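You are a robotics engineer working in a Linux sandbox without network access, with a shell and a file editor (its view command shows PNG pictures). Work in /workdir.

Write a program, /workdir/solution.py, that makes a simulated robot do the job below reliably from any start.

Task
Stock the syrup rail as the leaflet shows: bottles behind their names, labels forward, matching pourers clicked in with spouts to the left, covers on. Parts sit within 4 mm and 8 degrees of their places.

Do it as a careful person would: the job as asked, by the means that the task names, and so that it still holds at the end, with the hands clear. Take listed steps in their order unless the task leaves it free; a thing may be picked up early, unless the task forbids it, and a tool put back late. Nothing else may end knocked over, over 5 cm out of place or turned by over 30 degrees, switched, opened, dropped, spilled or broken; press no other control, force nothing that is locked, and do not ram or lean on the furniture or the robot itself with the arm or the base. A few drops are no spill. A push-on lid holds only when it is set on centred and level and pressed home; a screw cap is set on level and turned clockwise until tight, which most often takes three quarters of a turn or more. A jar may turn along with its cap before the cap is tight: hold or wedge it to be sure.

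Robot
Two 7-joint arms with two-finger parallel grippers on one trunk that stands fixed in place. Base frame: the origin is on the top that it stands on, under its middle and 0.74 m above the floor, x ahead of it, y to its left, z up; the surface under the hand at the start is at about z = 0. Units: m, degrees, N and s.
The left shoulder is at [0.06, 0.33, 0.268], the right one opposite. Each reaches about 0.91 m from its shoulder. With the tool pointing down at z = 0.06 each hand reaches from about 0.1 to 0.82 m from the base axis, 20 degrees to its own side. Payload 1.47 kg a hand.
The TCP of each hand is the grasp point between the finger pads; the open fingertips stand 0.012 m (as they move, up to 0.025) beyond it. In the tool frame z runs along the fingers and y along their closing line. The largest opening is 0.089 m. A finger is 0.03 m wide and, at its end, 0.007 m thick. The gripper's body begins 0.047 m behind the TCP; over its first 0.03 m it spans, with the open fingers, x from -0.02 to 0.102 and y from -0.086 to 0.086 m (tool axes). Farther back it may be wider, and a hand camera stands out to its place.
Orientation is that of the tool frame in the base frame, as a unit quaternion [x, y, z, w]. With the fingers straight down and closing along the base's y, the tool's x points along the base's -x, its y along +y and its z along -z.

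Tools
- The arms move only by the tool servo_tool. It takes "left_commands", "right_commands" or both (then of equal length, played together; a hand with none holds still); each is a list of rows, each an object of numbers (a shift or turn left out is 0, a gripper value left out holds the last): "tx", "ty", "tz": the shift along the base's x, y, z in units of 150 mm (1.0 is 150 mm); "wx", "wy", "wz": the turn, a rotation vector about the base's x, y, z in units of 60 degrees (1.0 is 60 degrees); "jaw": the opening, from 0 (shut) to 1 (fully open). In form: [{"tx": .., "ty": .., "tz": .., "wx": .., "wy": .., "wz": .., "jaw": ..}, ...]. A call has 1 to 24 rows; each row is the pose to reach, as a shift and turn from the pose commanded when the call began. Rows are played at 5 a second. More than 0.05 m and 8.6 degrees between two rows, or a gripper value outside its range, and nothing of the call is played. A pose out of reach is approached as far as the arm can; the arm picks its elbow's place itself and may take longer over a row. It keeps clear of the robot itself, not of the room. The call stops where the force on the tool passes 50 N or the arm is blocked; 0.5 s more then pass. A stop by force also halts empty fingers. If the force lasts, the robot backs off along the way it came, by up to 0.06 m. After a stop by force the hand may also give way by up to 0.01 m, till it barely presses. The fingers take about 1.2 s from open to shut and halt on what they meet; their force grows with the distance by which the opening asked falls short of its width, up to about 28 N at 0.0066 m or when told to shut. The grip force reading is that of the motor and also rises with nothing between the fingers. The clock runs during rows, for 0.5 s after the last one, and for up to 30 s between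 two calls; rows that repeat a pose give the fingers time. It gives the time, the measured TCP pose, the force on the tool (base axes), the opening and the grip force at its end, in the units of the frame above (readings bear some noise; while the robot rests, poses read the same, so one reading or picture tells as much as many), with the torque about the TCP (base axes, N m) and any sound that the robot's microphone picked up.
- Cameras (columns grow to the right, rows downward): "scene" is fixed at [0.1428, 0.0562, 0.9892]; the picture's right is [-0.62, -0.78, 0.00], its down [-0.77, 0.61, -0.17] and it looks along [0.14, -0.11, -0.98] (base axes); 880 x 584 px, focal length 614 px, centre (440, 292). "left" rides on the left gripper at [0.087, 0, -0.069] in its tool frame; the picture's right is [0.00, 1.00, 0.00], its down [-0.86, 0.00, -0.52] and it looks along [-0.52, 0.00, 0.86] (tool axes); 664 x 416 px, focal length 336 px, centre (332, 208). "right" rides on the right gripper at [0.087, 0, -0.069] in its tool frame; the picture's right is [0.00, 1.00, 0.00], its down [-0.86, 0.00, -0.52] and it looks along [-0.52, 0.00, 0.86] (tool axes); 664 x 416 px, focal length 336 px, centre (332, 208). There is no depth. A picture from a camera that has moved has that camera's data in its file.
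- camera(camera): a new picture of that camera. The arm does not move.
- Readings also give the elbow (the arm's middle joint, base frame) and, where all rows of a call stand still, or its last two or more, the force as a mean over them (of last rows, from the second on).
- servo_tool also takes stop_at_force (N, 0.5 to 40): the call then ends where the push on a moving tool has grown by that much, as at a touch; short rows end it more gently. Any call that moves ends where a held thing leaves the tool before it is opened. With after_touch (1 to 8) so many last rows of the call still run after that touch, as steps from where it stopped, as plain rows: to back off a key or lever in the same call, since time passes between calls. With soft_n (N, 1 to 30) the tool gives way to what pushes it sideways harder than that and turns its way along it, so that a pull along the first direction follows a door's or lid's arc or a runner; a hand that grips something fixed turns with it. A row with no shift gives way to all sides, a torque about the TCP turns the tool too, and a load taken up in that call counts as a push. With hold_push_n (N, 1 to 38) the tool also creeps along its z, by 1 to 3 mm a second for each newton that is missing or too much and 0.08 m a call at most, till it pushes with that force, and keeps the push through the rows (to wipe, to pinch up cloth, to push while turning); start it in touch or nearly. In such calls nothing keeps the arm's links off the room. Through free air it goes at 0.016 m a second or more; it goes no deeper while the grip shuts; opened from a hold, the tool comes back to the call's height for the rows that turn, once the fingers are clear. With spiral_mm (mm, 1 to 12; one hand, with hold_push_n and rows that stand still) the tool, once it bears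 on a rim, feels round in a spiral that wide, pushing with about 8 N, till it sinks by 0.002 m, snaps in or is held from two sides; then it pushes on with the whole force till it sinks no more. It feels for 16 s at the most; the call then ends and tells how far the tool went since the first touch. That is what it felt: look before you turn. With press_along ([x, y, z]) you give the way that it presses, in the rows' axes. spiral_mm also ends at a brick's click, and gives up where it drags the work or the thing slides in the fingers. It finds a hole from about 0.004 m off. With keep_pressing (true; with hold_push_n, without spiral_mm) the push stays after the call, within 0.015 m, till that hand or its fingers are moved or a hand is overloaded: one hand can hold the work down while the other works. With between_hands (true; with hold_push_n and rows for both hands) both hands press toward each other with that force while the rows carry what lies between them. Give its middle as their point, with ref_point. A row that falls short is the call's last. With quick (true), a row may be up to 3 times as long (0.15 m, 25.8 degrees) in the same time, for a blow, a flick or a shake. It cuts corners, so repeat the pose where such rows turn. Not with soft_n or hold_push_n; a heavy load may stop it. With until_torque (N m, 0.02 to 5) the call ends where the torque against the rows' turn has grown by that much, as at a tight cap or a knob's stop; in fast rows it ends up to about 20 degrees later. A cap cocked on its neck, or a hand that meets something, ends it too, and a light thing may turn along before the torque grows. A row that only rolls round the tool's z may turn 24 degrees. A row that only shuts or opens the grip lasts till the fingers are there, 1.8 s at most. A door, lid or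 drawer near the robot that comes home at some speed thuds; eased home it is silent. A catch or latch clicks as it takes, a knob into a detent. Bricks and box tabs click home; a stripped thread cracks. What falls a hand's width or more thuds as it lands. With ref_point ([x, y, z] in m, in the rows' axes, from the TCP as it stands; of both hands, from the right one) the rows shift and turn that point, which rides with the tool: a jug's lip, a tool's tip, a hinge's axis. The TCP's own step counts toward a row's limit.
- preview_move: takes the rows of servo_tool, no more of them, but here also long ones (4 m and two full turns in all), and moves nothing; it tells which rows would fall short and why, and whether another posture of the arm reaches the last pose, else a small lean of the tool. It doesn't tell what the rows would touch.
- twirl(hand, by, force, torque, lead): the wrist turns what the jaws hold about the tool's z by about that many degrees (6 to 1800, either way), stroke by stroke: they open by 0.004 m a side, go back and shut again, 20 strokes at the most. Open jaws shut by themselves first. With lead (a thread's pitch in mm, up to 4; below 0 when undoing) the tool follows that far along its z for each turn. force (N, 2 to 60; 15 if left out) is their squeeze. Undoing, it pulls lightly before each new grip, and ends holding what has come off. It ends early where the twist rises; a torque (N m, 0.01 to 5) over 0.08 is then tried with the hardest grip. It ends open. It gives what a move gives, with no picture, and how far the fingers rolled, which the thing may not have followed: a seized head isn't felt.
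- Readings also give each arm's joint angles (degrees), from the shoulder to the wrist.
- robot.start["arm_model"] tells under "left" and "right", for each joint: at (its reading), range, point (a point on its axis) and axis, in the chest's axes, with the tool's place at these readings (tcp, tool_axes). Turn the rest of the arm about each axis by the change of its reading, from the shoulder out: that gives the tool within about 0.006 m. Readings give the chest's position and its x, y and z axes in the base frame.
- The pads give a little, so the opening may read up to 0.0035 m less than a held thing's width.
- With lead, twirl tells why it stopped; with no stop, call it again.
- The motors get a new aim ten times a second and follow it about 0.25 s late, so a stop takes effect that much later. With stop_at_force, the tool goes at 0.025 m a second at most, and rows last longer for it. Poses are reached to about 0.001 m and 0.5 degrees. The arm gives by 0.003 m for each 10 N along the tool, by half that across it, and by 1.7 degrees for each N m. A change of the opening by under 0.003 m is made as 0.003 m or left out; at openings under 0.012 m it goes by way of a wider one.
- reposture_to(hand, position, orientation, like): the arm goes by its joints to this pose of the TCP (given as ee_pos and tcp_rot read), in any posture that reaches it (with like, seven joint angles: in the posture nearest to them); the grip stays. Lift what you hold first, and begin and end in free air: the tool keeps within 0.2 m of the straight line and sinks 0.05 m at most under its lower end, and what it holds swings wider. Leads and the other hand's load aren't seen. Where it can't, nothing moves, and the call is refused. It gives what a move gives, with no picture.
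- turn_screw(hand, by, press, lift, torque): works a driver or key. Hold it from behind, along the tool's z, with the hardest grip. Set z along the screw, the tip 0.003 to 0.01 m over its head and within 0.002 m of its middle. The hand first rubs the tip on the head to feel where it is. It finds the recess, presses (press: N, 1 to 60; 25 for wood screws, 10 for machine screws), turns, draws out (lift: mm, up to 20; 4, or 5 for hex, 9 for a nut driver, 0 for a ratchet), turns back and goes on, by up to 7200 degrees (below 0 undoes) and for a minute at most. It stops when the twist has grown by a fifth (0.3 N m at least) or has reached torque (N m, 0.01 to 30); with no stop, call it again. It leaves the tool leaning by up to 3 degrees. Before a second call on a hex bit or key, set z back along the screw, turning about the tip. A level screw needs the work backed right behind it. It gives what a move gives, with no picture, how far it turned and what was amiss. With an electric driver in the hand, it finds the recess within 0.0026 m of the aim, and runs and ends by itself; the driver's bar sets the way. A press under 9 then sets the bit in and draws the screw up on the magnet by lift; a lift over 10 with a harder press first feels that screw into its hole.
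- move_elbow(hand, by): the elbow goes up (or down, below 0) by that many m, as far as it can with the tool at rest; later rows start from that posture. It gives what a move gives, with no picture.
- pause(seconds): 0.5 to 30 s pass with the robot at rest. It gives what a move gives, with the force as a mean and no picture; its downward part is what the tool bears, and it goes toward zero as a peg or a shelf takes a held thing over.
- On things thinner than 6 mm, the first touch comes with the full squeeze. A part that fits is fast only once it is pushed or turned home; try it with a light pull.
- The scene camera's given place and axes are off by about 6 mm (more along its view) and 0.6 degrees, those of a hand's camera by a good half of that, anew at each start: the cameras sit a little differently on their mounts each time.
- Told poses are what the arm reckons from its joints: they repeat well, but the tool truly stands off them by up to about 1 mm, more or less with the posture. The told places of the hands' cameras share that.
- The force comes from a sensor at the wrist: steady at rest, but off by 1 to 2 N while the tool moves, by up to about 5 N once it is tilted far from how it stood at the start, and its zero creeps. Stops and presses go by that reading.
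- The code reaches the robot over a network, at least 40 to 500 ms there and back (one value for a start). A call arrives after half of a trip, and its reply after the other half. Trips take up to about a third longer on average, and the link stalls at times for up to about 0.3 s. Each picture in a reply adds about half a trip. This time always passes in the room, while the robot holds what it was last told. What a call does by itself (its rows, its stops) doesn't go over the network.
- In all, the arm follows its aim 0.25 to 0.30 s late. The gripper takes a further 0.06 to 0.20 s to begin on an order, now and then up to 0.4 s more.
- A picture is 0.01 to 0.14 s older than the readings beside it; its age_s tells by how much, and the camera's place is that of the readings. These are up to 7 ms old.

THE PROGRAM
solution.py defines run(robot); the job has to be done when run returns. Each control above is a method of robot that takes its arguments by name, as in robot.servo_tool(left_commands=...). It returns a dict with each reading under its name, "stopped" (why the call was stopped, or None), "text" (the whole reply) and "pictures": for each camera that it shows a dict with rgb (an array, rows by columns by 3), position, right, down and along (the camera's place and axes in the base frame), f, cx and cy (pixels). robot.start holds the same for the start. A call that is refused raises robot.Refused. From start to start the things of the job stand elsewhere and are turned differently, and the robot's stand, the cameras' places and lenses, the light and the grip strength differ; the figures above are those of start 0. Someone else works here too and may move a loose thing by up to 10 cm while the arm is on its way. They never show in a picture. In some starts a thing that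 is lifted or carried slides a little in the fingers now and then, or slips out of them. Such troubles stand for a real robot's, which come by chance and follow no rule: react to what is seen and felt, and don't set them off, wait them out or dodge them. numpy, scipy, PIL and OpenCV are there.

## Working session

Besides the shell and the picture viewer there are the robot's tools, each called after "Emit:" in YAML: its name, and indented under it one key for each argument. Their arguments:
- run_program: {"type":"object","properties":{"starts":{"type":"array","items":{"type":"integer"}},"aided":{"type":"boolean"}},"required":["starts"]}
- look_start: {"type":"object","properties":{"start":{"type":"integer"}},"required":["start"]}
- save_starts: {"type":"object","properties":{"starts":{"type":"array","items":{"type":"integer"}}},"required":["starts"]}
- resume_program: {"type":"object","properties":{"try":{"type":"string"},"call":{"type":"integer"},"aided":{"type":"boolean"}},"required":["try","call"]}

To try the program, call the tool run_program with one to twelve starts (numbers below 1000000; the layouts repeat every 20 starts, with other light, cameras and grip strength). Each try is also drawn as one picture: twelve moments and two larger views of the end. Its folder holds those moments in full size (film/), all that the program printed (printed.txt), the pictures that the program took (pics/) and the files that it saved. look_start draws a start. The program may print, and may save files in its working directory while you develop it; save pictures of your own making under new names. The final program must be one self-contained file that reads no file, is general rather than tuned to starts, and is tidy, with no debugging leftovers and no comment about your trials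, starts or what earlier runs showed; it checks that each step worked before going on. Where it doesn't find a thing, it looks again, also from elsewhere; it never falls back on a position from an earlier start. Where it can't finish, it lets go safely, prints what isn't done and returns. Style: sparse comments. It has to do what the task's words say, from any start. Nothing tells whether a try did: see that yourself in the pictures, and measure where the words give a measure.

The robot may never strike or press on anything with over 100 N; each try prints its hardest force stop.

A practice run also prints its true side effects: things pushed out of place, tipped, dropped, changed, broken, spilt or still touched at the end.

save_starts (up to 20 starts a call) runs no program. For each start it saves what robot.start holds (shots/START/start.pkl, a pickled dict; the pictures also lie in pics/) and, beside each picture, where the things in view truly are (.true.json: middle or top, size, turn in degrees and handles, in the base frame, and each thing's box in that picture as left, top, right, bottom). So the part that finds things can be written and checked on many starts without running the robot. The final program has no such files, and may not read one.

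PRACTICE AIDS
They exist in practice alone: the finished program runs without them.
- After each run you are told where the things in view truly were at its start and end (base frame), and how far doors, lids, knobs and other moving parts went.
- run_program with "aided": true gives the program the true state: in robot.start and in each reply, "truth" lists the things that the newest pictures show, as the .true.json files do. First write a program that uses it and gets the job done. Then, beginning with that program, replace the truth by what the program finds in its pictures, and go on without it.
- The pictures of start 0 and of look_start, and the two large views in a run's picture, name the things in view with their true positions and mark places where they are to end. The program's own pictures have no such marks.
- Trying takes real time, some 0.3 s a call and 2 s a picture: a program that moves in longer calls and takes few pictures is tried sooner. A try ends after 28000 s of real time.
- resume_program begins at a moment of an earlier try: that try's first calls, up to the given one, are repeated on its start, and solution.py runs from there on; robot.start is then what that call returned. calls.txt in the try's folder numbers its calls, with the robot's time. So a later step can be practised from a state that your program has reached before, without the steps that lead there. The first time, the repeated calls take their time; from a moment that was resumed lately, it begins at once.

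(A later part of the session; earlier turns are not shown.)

Emit:
run_program:
  starts: [2000,2001,2002,2007]
  aided: true

```text
start 2000: the program ran to its end; ended at 3894 s after 1956 calls; force stops 0; side effects: none; picture: runs/053_start2000/film.png
truly, at the start (base frame, m): small honey bottle middle [0.253, -0.097, 0.08], turned -50.0 degrees; dust cover middle [0.31, -0.315, 0.039], turned -90.0 degrees; small grenadine bottle middle [0.261, -0.18, 0.08], turned -115.0 degrees; dust cover middle [0.322, -0.251, 0.039], turned -90.0 degrees; small mint bottle middle [0.261, 0.07, 0.08], turned -75.0 degrees; dust cover middle [0.369, -0.332, 0.039], turned -142.0 degrees; small violet bottle middle [0.251, -0.013, 0.08], turned -140.0 degrees; dust cover middle [0.392, -0.251, 0.039], turned -90.0 degrees; yellow pourer middle [0.374, 0.18, 0.051], turned -20.0 degrees; red pourer middle [0.316, 0.18, 0.051], turned 110.0 degrees; green pourer middle [0.432, 0.18, 0.051], turned -150.0 degrees; purple pourer middle [0.258, 0.18, 0.051], turned 40.0 degrees; pourer block middle [0.345, 0.18, 0.023], turned -90.0 degrees; syrup rail middle [0.4, -0.055, 0.037], turned -90.0 degrees; black prep board middle [0.355, -0.055, 0.006], turned -90.0 degrees; syrup leaflet middle [0.625, -0.055, 0.133], turned -90.0 degrees
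truly, at the end (base frame, m): small honey bottle middle [0.4, 0.049, 0.088], turned -89.0 degrees; dust cover middle [0.399, -0.09, 0.186], turned -72.0 degrees; small grenadine bottle middle [0.4, -0.02, 0.088], turned -90.0 degrees; dust cover middle [0.4, -0.019, 0.186], turned 88.0 degrees; small mint bottle middle [0.4, -0.09, 0.088], turned -92.0 degrees; dust cover middle [0.298, -0.385, 0.027], turned -163.0 degrees; small violet bottle middle [0.4, -0.16, 0.088], turned -90.0 degrees; dust cover middle [0.4, 0.049, 0.186], turned -69.0 degrees; yellow pourer middle [0.4, 0.049, 0.173], turned -92.0 degrees; red pourer middle [0.4, -0.02, 0.173], turned -90.0 degrees; green pourer middle [0.4, -0.09, 0.173], turned -92.0 degrees; purple pourer middle [0.4, -0.16, 0.173], turned -90.0 degrees; pourer block middle [0.345, 0.18, 0.023], turned -90.0 degrees

start 2001: the program ran to its end; ended at 1801 s after 1278 calls; force stops 7, the hardest at 50 N; side effects: none; picture: runs/053_start2001/film.png
truly, at the start (base frame, m): small honey bottle middle [0.253, -0.097, 0.08], turned -50.0 degrees; dust cover middle [0.303, -0.321, 0.039], turned -123.0 degrees; small grenadine bottle middle [0.261, -0.18, 0.08], turned -115.0 degrees; dust cover middle [0.322, -0.251, 0.039], turned -90.0 degrees; small mint bottle middle [0.261, 0.07, 0.08], turned -75.0 degrees; dust cover middle [0.38, -0.315, 0.039], turned -90.0 degrees; small violet bottle middle [0.251, -0.013, 0.08], turned -140.0 degrees; dust cover middle [0.392, -0.251, 0.039], turned -90.0 degrees; yellow pourer middle [0.374, 0.18, 0.051], turned -20.0 degrees; red pourer middle [0.316, 0.18, 0.051], turned 110.0 degrees; green pourer middle [0.432, 0.18, 0.051], turned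 -150.0 degrees; purple pourer middle [0.258, 0.18, 0.051], turned 40.0 degrees; pourer block middle [0.345, 0.18, 0.023], turned -90.0 degrees; syrup rail middle [0.4, -0.055, 0.037], turned -90.0 degrees; black prep board middle [0.355, -0.055, 0.006], turned -90.0 degrees; syrup leaflet middle [0.625, -0.055, 0.133], turned -90.0 degrees
truly, at the end (base frame, m): small honey bottle middle [0.399, 0.049, 0.088], turned -91.0 degrees; dust cover middle [0.399, -0.089, 0.186], turned -137.0 degrees; small grenadine bottle middle [0.399, -0.021, 0.088], turned -91.0 degrees; dust cover middle [0.399, -0.021, 0.186], turned 6.0 degrees; small mint bottle middle [0.399, -0.089, 0.088], turned -90.0 degrees; dust cover middle [0.401, -0.161, 0.186], turned 90.0 degrees; small violet bottle middle [0.401, -0.161, 0.088], turned -89.0 degrees; dust cover middle [0.399, 0.049, 0.186], turned -69.0 degrees; yellow pourer middle [0.399, 0.049, 0.173], turned -94.0 degrees; red pourer middle [0.399, -0.021, 0.173], turned -92.0 degrees; green pourer middle [0.399, -0.089, 0.173], turned -91.0 degrees; purple pourer middle [0.401, -0.161, 0.173], turned -89.0 degrees; pourer block middle [0.345, 0.18, 0.023], turned -90.0 degrees

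start 2002: the program ran to its end; ended at 3193 s after 1730 calls; force stops 2, the hardest at 70 N; side effects: none; picture: runs/053_start2002/film.png
truly, at the start (base frame, m): small honey bottle middle [0.217, -0.158, 0.08], turned -123.0 degrees; dust cover middle [0.259, -0.381, 0.039], turned -52.0 degrees; small grenadine bottle middle [0.224, -0.234, 0.08], turned -99.0 degrees; dust cover middle [0.272, -0.301, 0.039], turned -90.0 degrees; small mint bottle middle [0.231, 0.023, 0.08], turned 43.0 degrees; dust cover middle [0.322, -0.382, 0.039], turned -57.0 degrees; small violet bottle middle [0.201, -0.063, 0.08], turned -140.0 degrees; dust cover middle [0.342, -0.301, 0.039], turned -90.0 degrees; yellow pourer middle [0.324, 0.13, 0.051], turned -20.0 degrees; red pourer middle [0.266, 0.13, 0.051], turned 110.0 degrees; green pourer middle [0.382, 0.13, 0.051], turned -150.0 degrees; purple pourer middle [0.208, 0.13, 0.051], turned 40.0 degrees; pourer block middle [0.295, 0.13, 0.023], turned -90.0 degrees; syrup rail middle [0.35, -0.105, 0.037], turned -90.0 degrees; syrup leaflet middle [0.575, -0.105, 0.133], turned -90.0 degrees; black prep board middle [0.305, -0.105, 0.006], turned -90.0 degrees
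truly, at the end (base frame, m): small honey bottle middle [0.351, 0.0, 0.088], turned -92.0 degrees; dust cover middle [0.35, -0.14, 0.186], turned -35.0 degrees; small grenadine bottle middle [0.351, -0.071, 0.088], turned -91.0 degrees; dust cover middle [0.351, -0.071, 0.186], turned 0.0 degrees; small mint bottle middle [0.351, -0.14, 0.088], turned -90.0 degrees; dust cover middle [0.295, -0.477, 0.017], turned 81.0 degrees; small violet bottle middle [0.349, -0.209, 0.088], turned -91.0 degrees; dust cover middle [0.35, 0.001, 0.186], turned -73.0 degrees; yellow pourer middle [0.351, 0.0, 0.173], turned -91.0 degrees; red pourer middle [0.351, -0.071, 0.173], turned -91.0 degrees; green pourer middle [0.351, -0.14, 0.173], turned -89.0 degrees; purple pourer middle [0.349, -0.209, 0.173], turned -92.0 degrees; pourer block middle [0.295, 0.13, 0.023], turned -90.0 degrees

start 2007: the program ran to its end; ended at 1210 s after 839 calls; force stops 0; side effects: none; picture: runs/053_start2007/film.png
truly, at the start (base frame, m): small honey bottle middle [0.203, -0.147, 0.08], turned -50.0 degrees; dust cover middle [0.269, -0.376, 0.039], turned -31.0 degrees; small grenadine bottle middle [0.211, -0.23, 0.08], turned -115.0 degrees; dust cover middle [0.272, -0.301, 0.039], turned -90.0 degrees; small mint bottle middle [0.211, 0.02, 0.08], turned -75.0 degrees; dust cover middle [0.33, -0.365, 0.039], turned -90.0 degrees; small violet bottle middle [0.201, -0.063, 0.08], turned -140.0 degrees; dust cover middle [0.342, -0.301, 0.039], turned -90.0 degrees; yellow pourer middle [0.324, 0.13, 0.051], turned -20.0 degrees; red pourer middle [0.266, 0.13, 0.051], turned 110.0 degrees; green pourer middle [0.382, 0.13, 0.051], turned -150.0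 degrees; purple pourer middle [0.208, 0.13, 0.051], turned 40.0 degrees; syrup leaflet middle [0.575, -0.105, 0.133], turned -90.0 degrees; syrup rail middle [0.35, -0.105, 0.037], turned -90.0 degrees; pourer block middle [0.295, 0.13, 0.023], turned -90.0 degrees; black prep board middle [0.305, -0.105, 0.006], turned -90.0 degrees
truly, at the end (base frame, m): small honey bottle middle [0.351, -0.001, 0.088], turned -89.0 degrees; dust cover middle [0.269, -0.376, 0.039], turned -31.0 degrees; small grenadine bottle middle [0.351, -0.071, 0.088], turned -92.0 degrees; dust cover middle [0.272, -0.301, 0.039], turned -90.0 degrees; small mint bottle middle [0.351, -0.141, 0.088], turned -91.0 degrees; dust cover middle [0.33, -0.365, 0.039], turned -90.0 degrees; small violet bottle middle [0.35, -0.21, 0.088], turned -90.0 degrees; dust cover middle [0.342, -0.301, 0.039], turned -90.0 degrees; yellow pourer middle [0.351, -0.001, 0.173], turned -90.0 degrees; red pourer middle [0.351, -0.071, 0.173], turned -90.0 degrees; green pourer middle [0.351, -0.141, 0.173], turned -89.0 degrees; purple pourer middle [0.21, -0.397, 0.017], turned -2.0 degrees; pourer block middle [0.295, 0.13, 0.023], turned -90.0 degrees
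```

```bash
cd /workdir; for d in runs/053_*; do echo "#### $d"; grep -E "HELPER|LEFT AGAIN|calib|DROPPED|lie #|views|  right|SETBACK|FAILED|elbow|ELBOW|! |Trace|Error|no drop|fell short|FINAL rail" $d/log.txt | cut -c1-125; done | head -170
```

```text
#### runs/053_start2000
calib [-3.02  -2.681  2.939] [-0.146 -0.275  0.105] bias [-0.362 -0.427  0.   ] turn -0.09 [0.97, 0.97, 0.95, 0.97] 36.2
DROPPED pourer [ 0.451 -0.376  0.062] 0.05 40 call 395
== HELPER 656.7 call 401
calib [-2.419  1.54   4.328] [ 0.124  0.8   -0.718] bias [-0.606  1.779  0.   ] turn 0.98 [0.57, 0.55, 0.62, 0.58] 676.3
    lie #83 c426 fit 0.36 [0.439 0.364 0.015] az -117 tilt 116 true 93 err [-1.926  4.731 -8.831]
  right [   0.44     0.369    0.021 -101.615    0.       0.   ] [  0.259   0.054   0.035 -64.016   0.      0.   ] 0.058 1 3
      elbow right 433 [0.144 0.357 0.552] wrist 0.38 [ -33.    7.   26.  147.   -8.   26. -102.]
      elbow right 434 [0.143 0.357 0.553] wrist 0.38 [ -33.    7.   26.  147.   -8.   26. -102.]
== LEFT AGAIN 740.5 call 443
    lie #86 c461 fit 0.64 [ 0.287 -0.04   0.029] az 101 tilt 116 true 116 err [-0.073 -0.275  0.423]
  right [  0.287  -0.037   0.034 -79.144  30.      0.   ] [  0.26   -0.053   0.034  74.908 -26.      0.   ] 0.052 1 4
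    lie #89 c491 fit 0.70 [ 0.26  -0.055  0.029] az -103 tilt 60 true 60 err [0.268 0.359 0.344]
  right [   0.259   -0.058    0.034 -103.451  -25.       0.   ] [  0.259  -0.052   0.037 -80.092  35.      0.   ] 0.052 1 3
== HELPER 1036.5 call 605
calib [-1.793  0.761  2.832] [-0.013  0.709 -0.521] bias [-0.765  1.58   0.   ] turn 0.74 [0.56, 0.57, 0.57, 0.59] 1056.6
    lie #112 c632 fit 0.66 [0.32  0.253 0.039] az 0 tilt 0 true 0 err [-0.823  0.08  -0.052]
  right [ 0.32   0.253  0.045 45.     0.     0.   ] [  0.259   0.055   0.045 -79.265   0.      0.   ] 0.052 1 4
      ! 643 servo_tool ['stopped in row 13 (right hand): the held thing left the tool; the commanded pose is now the measured
SETBACK stopped in row 13 (right hand): the held thing left the tool; the commanded pose is now the measured one width 0.0464
    lie #117 c662 fit 0.75 [0.255 0.145 0.038] az 0 tilt 0 true 0 err [ 1.545 -0.48  -0.589]
  right [ 0.255  0.145  0.044 -0.     0.     0.   ] [  0.259   0.055   0.045 -79.265   0.      0.   ] 0.052 1 3
SETBACK what has fallen is not in the fingers width 0.0455 [ 0.255  0.145  0.15  -0.     0.     0.   ]
    lie #122 c691 fit 0.69 [0.303 0.182 0.039] az 0 tilt 0 true 0 err [-0.918  0.839 -0.31 ]
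  right [ 0.303  0.182  0.045 30.     0.     0.   ] [  0.259   0.055   0.045 -79.265   0.      0.   ] 0.052 1 4
== LEFT AGAIN 1215.1 call 709
    lie #125 c725 fit 0.89 [ 0.258 -0.054  0.039] az 0 tilt 0 true 0 err [-0.58  -0.074  0.282]
    lie #134 c768 fit 0.85 [ 0.31  -0.315  0.039] az 0 tilt 0 true 0 err [ 0.01   0.292 -0.191]
    lie #142 c811 fit 0.29 [0.533 0.333 0.025] az 179 tilt 91 true 0 err [ 133.499  283.966 -160.797]
    lie #144 c819 fit 0.31 [0.19  0.375 0.039] az -3 tilt 91 true 0 err [-209.237  326.402 -146.551]
    lie #146 c827 fit 0.38 [0.167 0.226 0.025] az -2 tilt 91 true 0 err [-232.898  177.785 -160.603]
    lie #150 c841 fit 0.78 [ 0.369 -0.331  0.038] az 0 tilt 0 true 0 err [ 0.213  0.99  -0.575]
DROPPED cover [ 0.298 -0.365  0.062] 0.04 40 call 860
== HELPER 1487.6 call 866
calib [-0.748  2.766  3.386] [ 0.295  0.526 -0.451] bias [-0.753  1.271  0.   ] turn 0.55 [0.55, 0.57, 0.55, 0.59] 1507.3
      elbow right 886 [0.023 0.062 0.392] wrist 0.31 [-72. -69.  70. 153.  47.  80.  93.]
    lie #161 c893 fit 0.79 [0.297 0.385 0.026] az 0 tilt 0 true 0 err [-0.378 -1.097 -0.944]
    lie #164 c907 fit 0.22 [ 0.222 -0.217  0.016] az -5 tilt 91 true 0 err [-177.387 -237.303 -169.623]
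    lie #166 c918 fit 0.41 [ 0.221 -0.215  0.008] az -1 tilt 91 true 0 err [-177.818 -235.736 -177.537]
      elbow right 930 [-0.16   0.364  0.466] wrist 0.25 [ 18. -56.  42. 159.  35.  72. -46.]
    lie #171 c936 fit 0.42 [0.162 0.202 0.015] az -179 tilt 91 true 0 err [-135.522 -184.421  -11.904]
SETBACK the cover was not found width 0.0455 [  0.38   0.24   0.39 -90.     0.     0.  ]
    lie #177 c956 fit 0.76 [0.298 0.385 0.027] az 0 tilt 0 true 0 err [ 0.287 -1.695  0.246]
    views 0 [0.114 0.446 0.023]
    lie #179 c964 fit 0.36 [0.16  0.205 0.014] az -2 tilt 91 true 0 err [-136.815 -181.731  -13.328]
      ! 969 servo_tool ['the right forearm leant on something, up to 101 N', 'stopped in row 1 (right hand): the arm was bloc
SETBACK stopped in row 1 (right hand): the arm was blocked (forearm on something outside); the commanded pose is now the meas
    lie #185 c985 fit 0.78 [0.298 0.385 0.028] az 0 tilt 0 true 0 err [ 0.523 -1.628  0.726]
      elbow right 988 [0.057 0.073 0.419] wrist 0.23 [-83. -68.  32. 138.  30. 105.  86.]
      elbow right 992 [-0.109  0.385  0.507] wrist 0.26 [ 29. -44.  41. 165.  34.  55. -76.]
    lie #188 c998 fit 0.18 [0.169 0.08  0.021] az -90 tilt 91 true 0 err [-229.54   -11.167 -164.844]
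    lie #192 c1012 fit 0.28 [ 0.174 -0.004  0.014] az 89 tilt 91 true 0 err [-225.201  -23.779 -171.882]
      elbow right 1018 [0.008 0.075 0.412] wrist 0.38 [-68. -64.  68. 132.  28.  98. 108.]
    lie #194 c1021 fit 0.28 [0.257 0.357 0.032] az -2 tilt 79.9990926748192 true 0 err [-39.887 -29.332   5.433]
    lie #196 c1029 fit 0.41 [0.157 0.206 0.011] az -4 tilt 80.35404133785224 true 0 err [-140.141 -180.487  -15.845]
SETBACK the cover was not found width 0.0455 [  0.38   0.24   0.39 -90.     0.     0.  ]
== LEFT AGAIN 1848.4 call 1036
    lie #202 c1052 fit 0.29 [0.194 0.382 0.042] az -177 tilt 91 true 0 err [-205.186  333.717 -144.423]
    lie #205 c1064 fit 0.85 [ 0.297 -0.384  0.028] az 0 tilt 0 true 0 err [-0.245  1.645  0.832]
    lie #211 c1086 fit 0.38 [0.159 0.01  0.01 ] az -3 tilt 91 true 0 err [-240.403   29.605 -175.62 ]
SETBACK the cover was not found width 0.0461 [   0.26   -0.06    0.39 -170.      0.      0.  ]
    lie #218 c1107 fit 0.33 [0.198 0.39  0.014] az -4 tilt 91 true 0 err [-201.993  409.712 -172.196]
    lie #220 c1115 fit 0.36 [0.227 0.219 0.005] az 0 tilt 91 true 0 err [-173.095  238.329 -181.29 ]
    lie #222 c1123 fit 0.31 [0.193 0.409 0.034] az 0 tilt 91 true 0 err [-206.473  428.838 -151.651]
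    lie #224 c1131 fit 0.19 [0.305 0.303 0.016] az -4 tilt 91 true 0 err [ -95.008  322.404 -169.851]
    lie #227 c1143 fit 0.85 [ 0.297 -0.384  0.028] az 0 tilt 0 true 0 err [-0.354  1.571  0.686]
    lie #229 c1152 fit 0.29 [ 0.164 -0.212  0.011] az -6 tilt 91 true 0 err [-133.458  173.344  -16.305]
    lie #232 c1166 fit 0.33 [ 0.163 -0.278  0.032] az 178 tilt 91 true 0 err [-134.28   107.763    4.853]
    views 0 [ 0.521 -0.477  0.023]
    lie #236 c1181 fit 0.30 [0.16  0.011 0.011] az -4 tilt 91 true 0 err [-239.715   30.481 -175.112]
    lie #239 c1194 fit 0.24 [0.536 0.332 0.026] az -2 tilt 91 true 0 err [ 136.295  351.564 -160.116]
    lie #242 c1205 fit 0.40 [0.162 0.183 0.021] az 176 tilt 91 true 0 err [-238.091  202.076 -164.904]
SETBACK the cover was not found width 0.0461 [   0.26   -0.06    0.39 -170.      0.      0.  ]
== HELPER 2243.8 call 1214
calib [-0.502  0.997  3.208] [ 0.046  0.493 -0.324] bias [-0.875  1.313  0.   ] turn 0.45 [0.53, 0.57, 0.57, 0.58] 2263.4
    lie #252 c1241 fit 0.78 [0.298 0.384 0.026] az 0 tilt 0 true 0 err [ 0.481 -1.861 -0.527]
    lie #255 c1255 fit 0.36 [ 0.218 -0.217  0.006] az -180 tilt 91 true 0 err [-181.184 -168.919 -180.466]
    views 1 [0.131 0.241 0.023]
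      elbow right 1272 [-0.158  0.363  0.468] wrist 0.25 [ 18. -55.  41. 159.  34.  71. -46.]
    lie #261 c1278 fit 0.31 [0.159 0.204 0.011] az 178 tilt 91 true 0 err [-137.836 -182.212  -15.509]
SETBACK the cover was not found width 0.0455 [  0.38   0.24   0.39 -90.     0.     0.  ]
    lie #267 c1298 fit 0.78 [0.298 0.384 0.027] az 0 tilt 0 true 0 err [ 0.598 -1.862 -0.131]
    views 0 [0.086 0.47  0.023]
    lie #269 c1306 fit 0.39 [0.158 0.206 0.011] az 1 tilt 91 true 0 err [-139.426 -180.451  -16.2  ]
    lie #272 c1320 fit 0.37 [ 0.223 -0.216  0.009] az 180 tilt 91 true 0 err [-176.174 -168.576 -177.411]
    views 1 [0.131 0.244 0.023]
    lie #275 c1333 fit 0.17 [ 0.226 -0.037  0.025] az -86 tilt 91 true 0 err [-173.31    10.825 -161.438]
      elbow right 1345 [-0.044  0.365  0.545] wrist 0.28 [  29.  -31.   21.  163.   29.   57. -136.]
      elbow right 1348 [-0.114  0.367  0.507] wrist 0.28 [ 25. -43.  49. 162.  38.  55. -73.]
      elbow right 1350 [-0.133  0.382  0.488] wrist 0.27 [ 23. -51.  31. 137.  23.  89. -70.]
    lie #280 c1351 fit 0.27 [0.164 0.123 0.033] az -91 tilt 91 true 0 err [-233.843   31.392 -153.356]
      elbow right 1357 [0.008 0.075 0.412] wrist 0.39 [-68. -64.  69. 131.  28.  98. 108.]
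    lie #282 c1360 fit 0.27 [0.262 0.357 0.032] az -178 tilt 91 true 0 err [-34.666 -29.041   5.111]
    lie #284 c1368 fit 0.27 [ 0.174 -0.004  0.012] az -87 tilt 91 true 0 err [-225.081  -24.617 -173.941]
SETBACK the cover was not found width 0.0455 [  0.38   0.24   0.39 -90.     0.     0.  ]
== LEFT AGAIN 2583.8 call 1375
    lie #290 c1391 fit 0.30 [0.195 0.383 0.043] az -178 tilt 91 true 0 err [-204.499  334.068 -143.251]
    lie #292 c1399 fit 0.35 [0.161 0.39  0.013] az 6 tilt 81.18334413088108 true 0 err [-238.912  341.028 -172.619]
    lie #294 c1407 fit 0.38 [0.211 0.209 0.005] az -92 tilt 91 true 0 err [-188.359  160.305 -180.839]
    lie #296 c1415 fit 0.35 [0.176 0.286 0.027] az 176 tilt 91 true 0 err [-223.237  237.592 -158.658]
    lie #299 c1427 fit 0.85 [ 0.297 -0.384  0.028] az 0 tilt 0 true 0 err [-0.524  1.557  0.67 ]
    lie #301 c1438 fit 0.27 [ 0.16  -0.213  0.009] az 174 tilt 91 true 0 err [-137.657  172.164  -17.634]
    views 0 [ 0.521 -0.48   0.023]
    lie #306 c1457 fit 0.27 [0.153 0.01  0.02 ] az -3 tilt 91 true 0 err [-246.225   29.539 -165.916]
SETBACK the cover was not found width 0.0461 [   0.26   -0.06    0.39 -170.      0.      0.  ]
    lie #314 c1481 fit 0.33 [0.195 0.384 0.044] az -178 tilt 91 true 0 err [-204.648  403.389 -142.222]
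    lie #316 c1489 fit 0.40 [0.211 0.209 0.003] az -92 tilt 91 true 0 err [-189.076  228.379 -182.972]
    lie #318 c1497 fit 0.33 [0.159 0.409 0.035] az 0 tilt 91 true 0 err [-240.322  428.763 -150.697]
    lie #320 c1505 fit 0.21 [0.301 0.303 0.017] az 176 tilt 91 true 0 err [ -98.48   321.997 -169.247]
    views 1 [0.165 0.29  0.023]
    lie #324 c1522 fit 0.85 [ 0.297 -0.384  0.028] az 0 tilt 0 true 0 err [-0.365  1.535  0.665]
    lie #326 c1531 fit 0.28 [ 0.163 -0.215  0.013] az 171 tilt 91 true 0 err [-134.557  170.288  -14.032]
    views 0 [ 0.528 -0.484  0.023]
    lie #331 c1550 fit 0.39 [0.159 0.01  0.013] az -1 tilt 91 true 0 err [-240.417   29.568 -173.383]
    lie #334 c1563 fit 0.28 [0.536 0.333 0.026] az -3 tilt 91 true 0 err [ 136.071  352.208 -160.003]
    lie #337 c1574 fit 0.39 [0.168 0.181 0.022] az 0 tilt 91 true 0 err [-231.464  200.408 -163.611]
SETBACK the cover was not found width 0.0461 [   0.26   -0.06    0.39 -170.      0.      0.  ]
== HELPER 3056.5 call 1583
calib [-2.7    0.704  3.201] [-0.038  0.889 -0.685] bias [-0.633  1.686  0.   ] turn 0.98 [0.53, 0.57, 0.55, 0.58] 3077.7
      elbow right 1603 [0.024 0.063 0.395] wrist 0.31 [-72. -68.  70. 153.  47.  79.  93.]
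    lie #347 c1610 fit 0.69 [0.297 0.385 0.026] az 0 tilt 0 true 0 err [-0.016 -1.647 -1.165]
    lie #350 c1625 fit 0.43 [ 0.221 -0.216  0.009] az 0 tilt 91 true 0 err [-178.215 -168.228 -177.245]
    lie #356 c1646 fit 0.37 [0.156 0.207 0.008] az 0 tilt 91 true 0 err [-141.852 -179.238  -18.541]
SETBACK the cover was not found width 0.0455 [  0.449   0.2     0.379 -19.923   0.093   0.133]
      elbow right 1656 [0.02  0.066 0.399] wrist 0.3 [-71. -67.  69. 154.  46.  78.  93.]
    lie #361 c1663 fit 0.68 [0.297 0.385 0.025] az 0 tilt 0 true 0 err [-0.006 -1.632 -1.565]
    views 0 [0.078 0.469 0.023]
    views 0 [0.103 0.448 0.023]
    lie #363 c1671 fit 0.36 [0.159 0.202 0.015] az 175 tilt 91 true 0 err [-137.922 -184.751  -11.993]
    views 0 [ 0.231 -0.233  0.023]
    lie #366 c1682 fit 0.34 [0.153 0.249 0.012] az -174 tilt 91 true 0 err [-144.62  -137.361  -14.79 ]
    lie #368 c1694 fit 0.40 [ 0.217 -0.216  0.006] az -179 tilt 91 true 0 err [-182.048 -168.685 -179.647]
    lie #370 c1702 fit 0.15 [ 0.235 -0.048  0.035] az 94 tilt 91 true 0 err [-164.151   -0.99  -150.772]
    views 0 [ 0.524 -0.134  0.023]
      elbow right 1714 [-0.123  0.382  0.497] wrist 0.25 [ 26. -47.  42. 166.  35.  57. -77.]
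    lie #375 c1720 fit 0.23 [0.174 0.119 0.017] az 87 tilt 91 true 0 err [-224.087   27.801 -168.898]
    lie #377 c1728 fit 0.27 [0.174 0.006 0.013] az -88 tilt 91 true 0 err [-224.992  -14.92  -173.093]
SETBACK the cover was not found width 0.0455 [  0.38   0.24   0.39 -90.     0.     0.  ]
== LEFT AGAIN 3396.0 call 1735
    lie #383 c1751 fit 0.29 [0.195 0.391 0.014] az -3 tilt 91 true 0 err [-205.023  341.981 -172.103]
    lie #385 c1759 fit 0.43 [0.21  0.203 0.003] az -88 tilt 91 true 0 err [-189.383  154.883 -183.072]
    lie #387 c1767 fit 0.34 [0.158 0.41  0.035] az -180 tilt 91 true 0 err [-241.621  361.386 -151.381]
    lie #389 c1775 fit 0.20 [0.3   0.303 0.017] az 176 tilt 91 true 0 err [-100.045  254.261 -169.341]
    views 1 [0.166 0.292 0.023]
    lie #393 c1792 fit 0.85 [ 0.297 -0.384  0.028] az 0 tilt 0 true 0 err [-0.412  1.56   0.992]
    lie #395 c1803 fit 0.28 [ 0.164 -0.213  0.009] az -4 tilt 91 true 0 err [-133.231  172.558  -17.811]
    views 0 [ 0.521 -0.48   0.023]
    lie #400 c1822 fit 0.25 [0.162 0.009 0.011] az -9 tilt 91 true 0 err [-238.04    28.679 -175.335]
    views 0 [0.136 0.3   0.023]
    lie #403 c1835 fit 0.25 [0.535 0.347 0.026] az 180 tilt 91 true 0 err [ 134.98   298.085 -160.366]
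    lie #405 c1845 fit 0.26 [0.533 0.291 0.022] az -6 tilt 81.78775624257058 true 0 err [ 132.915  242.204 -163.89 ]
SETBACK the cover was not found width 0.0461 [   0.26   -0.06    0.39 -170.      0.      0.  ]
    lie #412 c1866 fit 0.31 [0.198 0.382 0.043] az -180 tilt 91 true 0 err [-201.223  401.845 -143.096]
    lie #414 c1874 fit 0.39 [0.188 0.412 0.025] az 178 tilt 91 true 0 err [-211.766  431.838 -160.873]
    lie #416 c1882 fit 0.38 [0.211 0.209 0.005] az -92 tilt 91 true 0 err [-188.3    228.057 -181.311]
    lie #418 c1890 fit 0.20 [0.304 0.303 0.016] az 176 tilt 91 true 0 err [ -96.125  322.285 -170.244]
    lie #421 c1902 fit 0.85 [ 0.297 -0.384  0.028] az 0 tilt 0 true 0 err [-0.404  1.371  0.763]
    lie #423 c1911 fit 0.28 [ 0.164 -0.211  0.011] az -4 tilt 91 true 0 err [-133.595  174.063  -15.695]
    views 0 [ 0.521 -0.479  0.023]
    lie #428 c1930 fit 0.40 [0.16  0.01  0.012] az -2 tilt 91 true 0 err [-239.987   29.653 -173.636]
    lie #431 c1943 fit 0.27 [0.534 0.332 0.025] az -2 tilt 91 true 0 err [ 134.846  351.574 -160.706]
SETBACK the cover was not found width 0.0461 [   0.26   -0.06    0.39 -170.      0.      0.  ]
FAILED the cover was not found
ELBOW left [-0.14   0.066  0.375  0.248] [0.264 0.519 0.566 0.688]
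ELBOW right [-0.2    0.062  0.379  0.181] [0.144 0.385 0.564 0.532]
FINAL rail [0.4, -0.055, 0.037] -90.0 time 3892.7 calls 1956
#### runs/053_start2001
calib [ 0.013  4.723 -1.078] [ 0.039 -0.196  0.395] bias [-0.762 -0.172  0.   ] turn -0.0 [0.97, 0.97, 0.96, 0.98] 29.8
DROPPED pourer [ 0.333 -0.382  0.062] 0.04 40 call 421
== HELPER 553.4 call 427
```

```bash
cd /workdir && cp final_v1.py solution.py && wc -l final_v1.py src/*.py src_bak5/*.py && for f in v1 v2 v3 m1 j1; do echo "=== $f"; diff src_bak5/$f.py src/$f.py | wc -l; done; cat build.py
```

```text
  1367 final_v1.py
   217 src/a_aided.py
    90 src/a_motion.py
   124 src/dev.py
   730 src/j1.py
   257 src/m1.py
    32 src/probe1.py
    34 src/probe2.py
   346 src/v1.py
    68 src/v2.py
   132 src/v3.py
    27 src/x_bfall.py
    10 src/x_bottles.py
    37 src/x_cfall.py
    17 src/x_cov.py
    60 src/x_drop.py
    45 src/x_fall.py
    29 src/x_hang.py
    40 src/x_help.py
    37 src/x_near.py
    10 src/x_prep.py
    25 src/x_probe.py
    12 src/x_r.py
    25 src/x_t.py
   217 src_bak5/a_aided.py
    90 src_bak5/a_motion.py
   111 src_bak5/dev.py
   650 src_bak5/j1.py
   199 src_bak5/m1.py
    32 src_bak5/probe1.py
    34 src_bak5/probe2.py
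   345 src_bak5/v1.py
    68 src_bak5/v2.py
   132 src_bak5/v3.py
    27 src_bak5/x_bfall.py
    10 src_bak5/x_bottles.py
    37 src_bak5/x_cfall.py
    17 src_bak5/x_cov.py
    60 src_bak5/x_drop.py
    45 src_bak5/x_fall.py
    29 src_bak5/x_hang.py
    37 src_bak5/x_near.py
    10 src_bak5/x_prep.py
    12 src_bak5/x_r.py
    25 src_bak5/x_t.py
  5958 total
=== v1
16
=== v2
0
=== v3
4
=== m1
135
=== j1
248
import sys
src=''.join(open(f'src/{n}.py').read() for n in ('v1','v2','v3','m1','j1'))
if sys.argv[1]=='final':
    src=''.join(l for l in src.splitlines(True) if not l.rstrip().endswith('#DEV'))
else:
    src+=''.join(open(f'src/{n}.py').read() for n in ['dev']+sys.argv[2:])
open('solution.py','w').write(src); compile(src,'solution.py','exec'); print(len(src.splitlines()),'lines')
```

```bash
cd /workdir && for f in v1 v2 v3 m1; do echo "=== $f"; diff -u src_bak5/$f.py src/$f.py; done
```

```text
=== v1
--- src_bak5/v1.py	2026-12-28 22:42:27.649046368 +0000
+++ src/v1.py	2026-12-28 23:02:44.857408890 +0000
@@ -1,5 +1,6 @@
-"""Stock the syrup rail: bottles, then pourers, then covers, all with the left hand.
+"""Stock the syrup rail: bottles, then pourers, then covers.
 
+The left hand does the job; the right one only fetches what has strayed out of its reach.
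 Lengths are in metres, angles in degrees. A thing's place is the middle of its foot.
 """
 from collections import namedtuple
@@ -332,11 +333,11 @@
     return placed(snap(views, lambda view, value: placed(value).curves(slots), guess, windows, prior=1.0))
 
 
-def calibrate(views, rail):
-    """The camera's mount error and the rail's place, from views of the empty rail."""
+def calibrate(views, rail, slots=range(4)):
+    """The camera's mount error and the rail's place, from views of the rail and its empty slots."""
     def curves(view, value):
         view.remount(value[:6])
-        return Rail(value[6], value[7], np.degrees(value[8])).curves()
+        return Rail(value[6], value[7], np.degrees(value[8])).curves(slots)
 
     guess = [0] * 6 + [*rail.middle[:2], np.radians(rail.turn)]
     value = snap(views, curves, guess, (14, 10, 6, 4, 2, 2), prior=10.0)
=== v2
=== v3
--- src_bak5/v3.py	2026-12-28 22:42:27.651057712 +0000
+++ src/v3.py	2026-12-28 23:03:34.020428887 +0000
@@ -121,7 +121,7 @@
 def search_fallen(view, fallen, middle, posts, syrup=None):
     """The likeliest ways that a fallen shape lies round a middle."""
     lies = []
-    for tile in grid(np.r_[middle[:2], (BOARD_TOP + fallen.girth) / 2], 0.3, 0.06, 0.36):
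+    for tile in grid(np.r_[middle[:2], (BOARD_TOP + fallen.girth) / 2], 0.3, 0.06, 0.42):
         hubs = grid(tile, 0.03, 0.003)
         hubs = hubs[view.shows(hubs, 15)]
         if len(hubs):
=== m1
--- src_bak5/m1.py	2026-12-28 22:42:27.650019035 +0000
+++ src/m1.py	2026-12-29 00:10:20.715368330 +0000
@@ -1,11 +1,14 @@
 
 
-SHOULDER = np.array([0.06, 0.33, 0.268])
+SHOULDER, MIRROR = np.array([0.06, 0.33, 0.268]), np.array([1, -1, 1])
 FULL_OPENING, OPENING = 0.0888, 0.046
 PAD = 0.012
 TWIST_LIMIT, WRIST_REACH = 152, 0.618
 TRAVEL, HOVER, MARGIN = 0.27, 0.15, 0.012
-HOME, HOME_JOINTS = np.array([0.3, 0.05, 0.39, -50, 0, 0]), [45, -20, 3, 108, 0, 90, 0]
+# Home poses with their joints; the right elbow stays inward, clear of the wall.
+LEFT_HOME = np.array([0.3, 0.05, 0.39, -50, 0, 0]), [45, -20, 3, 108, 0, 90, 0]
+RIGHT_HOME = np.array([0.45, 0.2, 0.38, -20, 0, 0]), [-50, -23, 53, 102, 18, 92, -18]
+ASIDE = np.array([0.36, 0.3, 0.33, -60, 0, 0])
 LEANS, LEAST_LEAN, MOST_LEAN = np.arange(0, 45, 2), -30, 65
 
 # A pose is x, y, z of the middle of the pads, the heading of the camera's side of the hand,
@@ -25,6 +28,10 @@
     """A step did not go as expected."""
 
 
+class Astray(Setback):
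+    """A thing is out of the hand's sight or reach."""
+
+
 def tool_axes(poses):
     return Rotation.from_euler('ZYX', poses[..., 3:] * [1, -1, 1] + [0, 0, 180], degrees=True).as_matrix()
 
@@ -41,15 +48,19 @@
     return np.r_[pose[:2], height, pose[3:]]
 
 
-def posed(position, heading, leans=LEANS):
-    """The pose with the first of these leans that the wrist reaches, or None."""
+def posed(position, heading, leans=LEANS, nearest=0.18):
+    """The pose with the first of these leans that the wrist reaches, or None.
+
+    A hand too near the shoulder would swing the elbow out into the room.
+    """
     twist = wrap(heading - outward(position))
     poses = np.array([[*position, outward(position) + twist, lean, 0] for lean in leans])
     fingers = tool_axes(poses)[:, :, 2]
     arm = position - (0.247 + PAD) * fingers - SHOULDER
     along = (arm * fingers).sum(axis=1)
     across = np.linalg.norm(np.cross(arm, fingers), axis=1) - 0.076
-    reached = poses[np.hypot(along, across) <= WRIST_REACH]
+    distance = np.minimum(np.linalg.norm(arm[:, :2], axis=1), apart(position, SHOULDER))
+    reached = poses[(np.hypot(along, across) <= WRIST_REACH) & (distance > nearest)]
     return reached[0] if len(reached) and abs(twist) <= TWIST_LIMIT else None
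 
 
@@ -94,30 +105,50 @@
     return dict(zip(('tx', 'ty', 'tz', 'wx', 'wy', 'wz'), map(float, [*shift / 0.15, *turn / 60])))
 
 
-def park_right_arm(robot):
-    """Fold the right arm up over its shoulder, out of the left one's way."""
-    start, goal = np.array(robot.start['right_ee_pos']), np.array([0.52, -0.27, 0.38])
-    turn = outward(start * [1, -1, 1]) - outward(goal * [1, -1, 1])
-    robot.servo_tool(right_commands=[dict(row(share * (goal - start), share * turn * UP), jaw=0.25)
-                                     for share in np.linspace(0.1, 1, 12)])
-    robot.move_elbow(hand='right', by=0.25)
+class Mirror:
+    """The robot as in a mirror, where its right arm passes for the left one."""
+    SIGNS = {'ee_pos': MIRROR, 'force': MIRROR, 'tcp_rot': [-1, 1, -1, 1], 'grip_width': 1, 'joint angles': 1}
 
-    joints, model = [95, 4, -87, 50, 0, 45, 0], robot.start['arm_model']['right']
-    position, axes = np.array(model['tcp']), Rotation.from_matrix(np.transpose(model['tool_axes']))
-    for angle, at, point, axis in reversed(list(zip(joints, model['at'], model['point'], model['axis']))):
-        swing = Rotation.from_rotvec(np.array(axis) * (angle - at), degrees=True)
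-        position, axes = point + swing.apply(position - point), swing * axes
-    reply = robot.reposture_to(hand='right', position=(position + SHOULDER[2] * UP).tolist(),
-                               orientation=axes.as_quat().tolist(), like=joints)
-    if reply['right_ee_pos'][2] < 0.7:
-        raise Setback('the right arm did not get out of the way')
+    def __init__(self, robot):
+        self.robot, self.Refused = robot, robot.Refused
+        self.start = self.pause(seconds=0.5)
+
+    def readings(self, reply):
+        return reply | {f'left_{key}': np.multiply(reply[f'right_{key}'], sign) for key, sign in self.SIGNS.items()}
+
+    @staticmethod
+    def rows(rows):
+        return [{key: -value if key in ('ty', 'wx', 'wz') else value for key, value in step.items()} for step in rows]
+
+    def pause(self, seconds):
+        return self.readings(self.robot.pause(seconds=seconds))
+
+    def servo_tool(self, left_commands, **options):
+        return self.readings(self.robot.servo_tool(right_commands=self.rows(left_commands), **options))
+
+    def preview_move(self, left_commands):
+        return self.robot.preview_move(right_commands=self.rows(left_commands))
+
+    def move_elbow(self, by, **_):
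+        return self.readings(self.robot.move_elbow(hand='right', by=by))
+
+    def reposture_to(self, position, orientation, like, **_):
+        orientation = np.multiply(orientation, self.SIGNS['tcp_rot']).tolist()
+        return self.readings(self.robot.reposture_to(hand='right', position=(MIRROR * position).tolist(),
+                                                     orientation=orientation, like=like))
+
+    def camera(self, **_):
+        seen = self.robot.camera(camera='right')['pictures']['right']
+        picture = {key: MIRROR * seen[key] for key in ('position', 'down', 'along')}
+        picture.update(right=-MIRROR * seen['right'], rgb=seen['rgb'][:, ::-1], cx=seen['rgb'].shape[1] - seen['cx'])
+        return {'pictures': {'left': seen | picture}}
 
 
 class Arm:
     """The left arm; pose is what it was last told, position where the pads are."""
 
-    def __init__(self, robot):
-        self.robot = robot
+    def __init__(self, robot, home):
+        self.robot, self.home = robot, home
         self.read(robot.start, resync=True)
 
     def read(self, reply, resync=False):
@@ -164,14 +195,24 @@
                 self.read(reply, resync=True)
                 raise Setback(reply['stopped'] or 'the arm fell short')
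 
+    def swing(self, position, axes, joints):
+        """Go by the joints to a pose of the TCP."""
+        self.read(self.robot.reposture_to(hand='left', position=position.tolist(),
+                                          orientation=axes.as_quat().tolist(), like=joints), resync=True)
+
+    def go_home(self):
+        pose, joints = self.home
+        self.swing(pose[:3] + PAD * UP, Rotation.from_matrix(tool_axes(pose)), joints)
+
     def withdraw(self):
-        """Rise, and go home by the joints if the forearm has rolled over."""
+        """Rise and go home, which undoes any drift of the elbow."""
         with suppress(Setback):
             self.move(raised(self.pose, TRAVEL + 0.03), step=0.02)
-        if abs(self.joints[4]) > 25 and self.position[2] > TRAVEL:
-            axes = Rotation.from_matrix(tool_axes(HOME))
-            self.read(self.robot.reposture_to(hand='left', position=(HOME[:3] - axes.apply(PAD * UP)).tolist(),
-                                              orientation=axes.as_quat().tolist(), like=HOME_JOINTS), resync=True)
+        if self.position[2] > TRAVEL:
+            self.go_home()
+
+    def raise_elbow(self):
+        self.read(self.robot.move_elbow(hand='left', by=0.25))
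 
     def lower(self, height, force, step=0.01):
         """Go down to a height; tells whether a touch ended that early."""
@@ -197,3 +238,20 @@
         DEV.say('    press', _, round(self.push - unloaded, 1), (self.position - start) * 1e3, reply.get('heard'))  #DEV
         self.play(np.linspace(self.pose, np.r_[start[:2], self.position[2], self.pose[3:]], 3)[1:])
         return clicked
+
+
+def park_right_arm(robot):
+    """Fold the right arm up over its shoulder, out of the left one's way."""
+    arm, goal = Arm(Mirror(robot), RIGHT_HOME), np.array([0.52, 0.27, 0.368])
+    arm.move(np.r_[goal, arm.pose[3] + outward(goal) - outward(arm.pose), 0, 0], step=0.02)
+    arm.jaws(OPENING / 2)
+    arm.raise_elbow()
+
+    joints, model = [95, 4, -87, 50, 0, 45, 0], robot.start['arm_model']['left']
+    position, axes = np.array(model['tcp']), Rotation.from_matrix(np.transpose(model['tool_axes']))
+    for angle, at, point, axis in reversed(list(zip(joints, model['at'], model['point'], model['axis']))):
+        swing = Rotation.from_rotvec(np.array(axis) * (angle - at), degrees=True)
+        position, axes = point + swing.apply(position - point), swing * axes
+    arm.swing(position + SHOULDER[2] * UP, axes, joints)
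+    if arm.position[2] < 0.7:
+        raise Setback('the right arm did not get out of the way')
```

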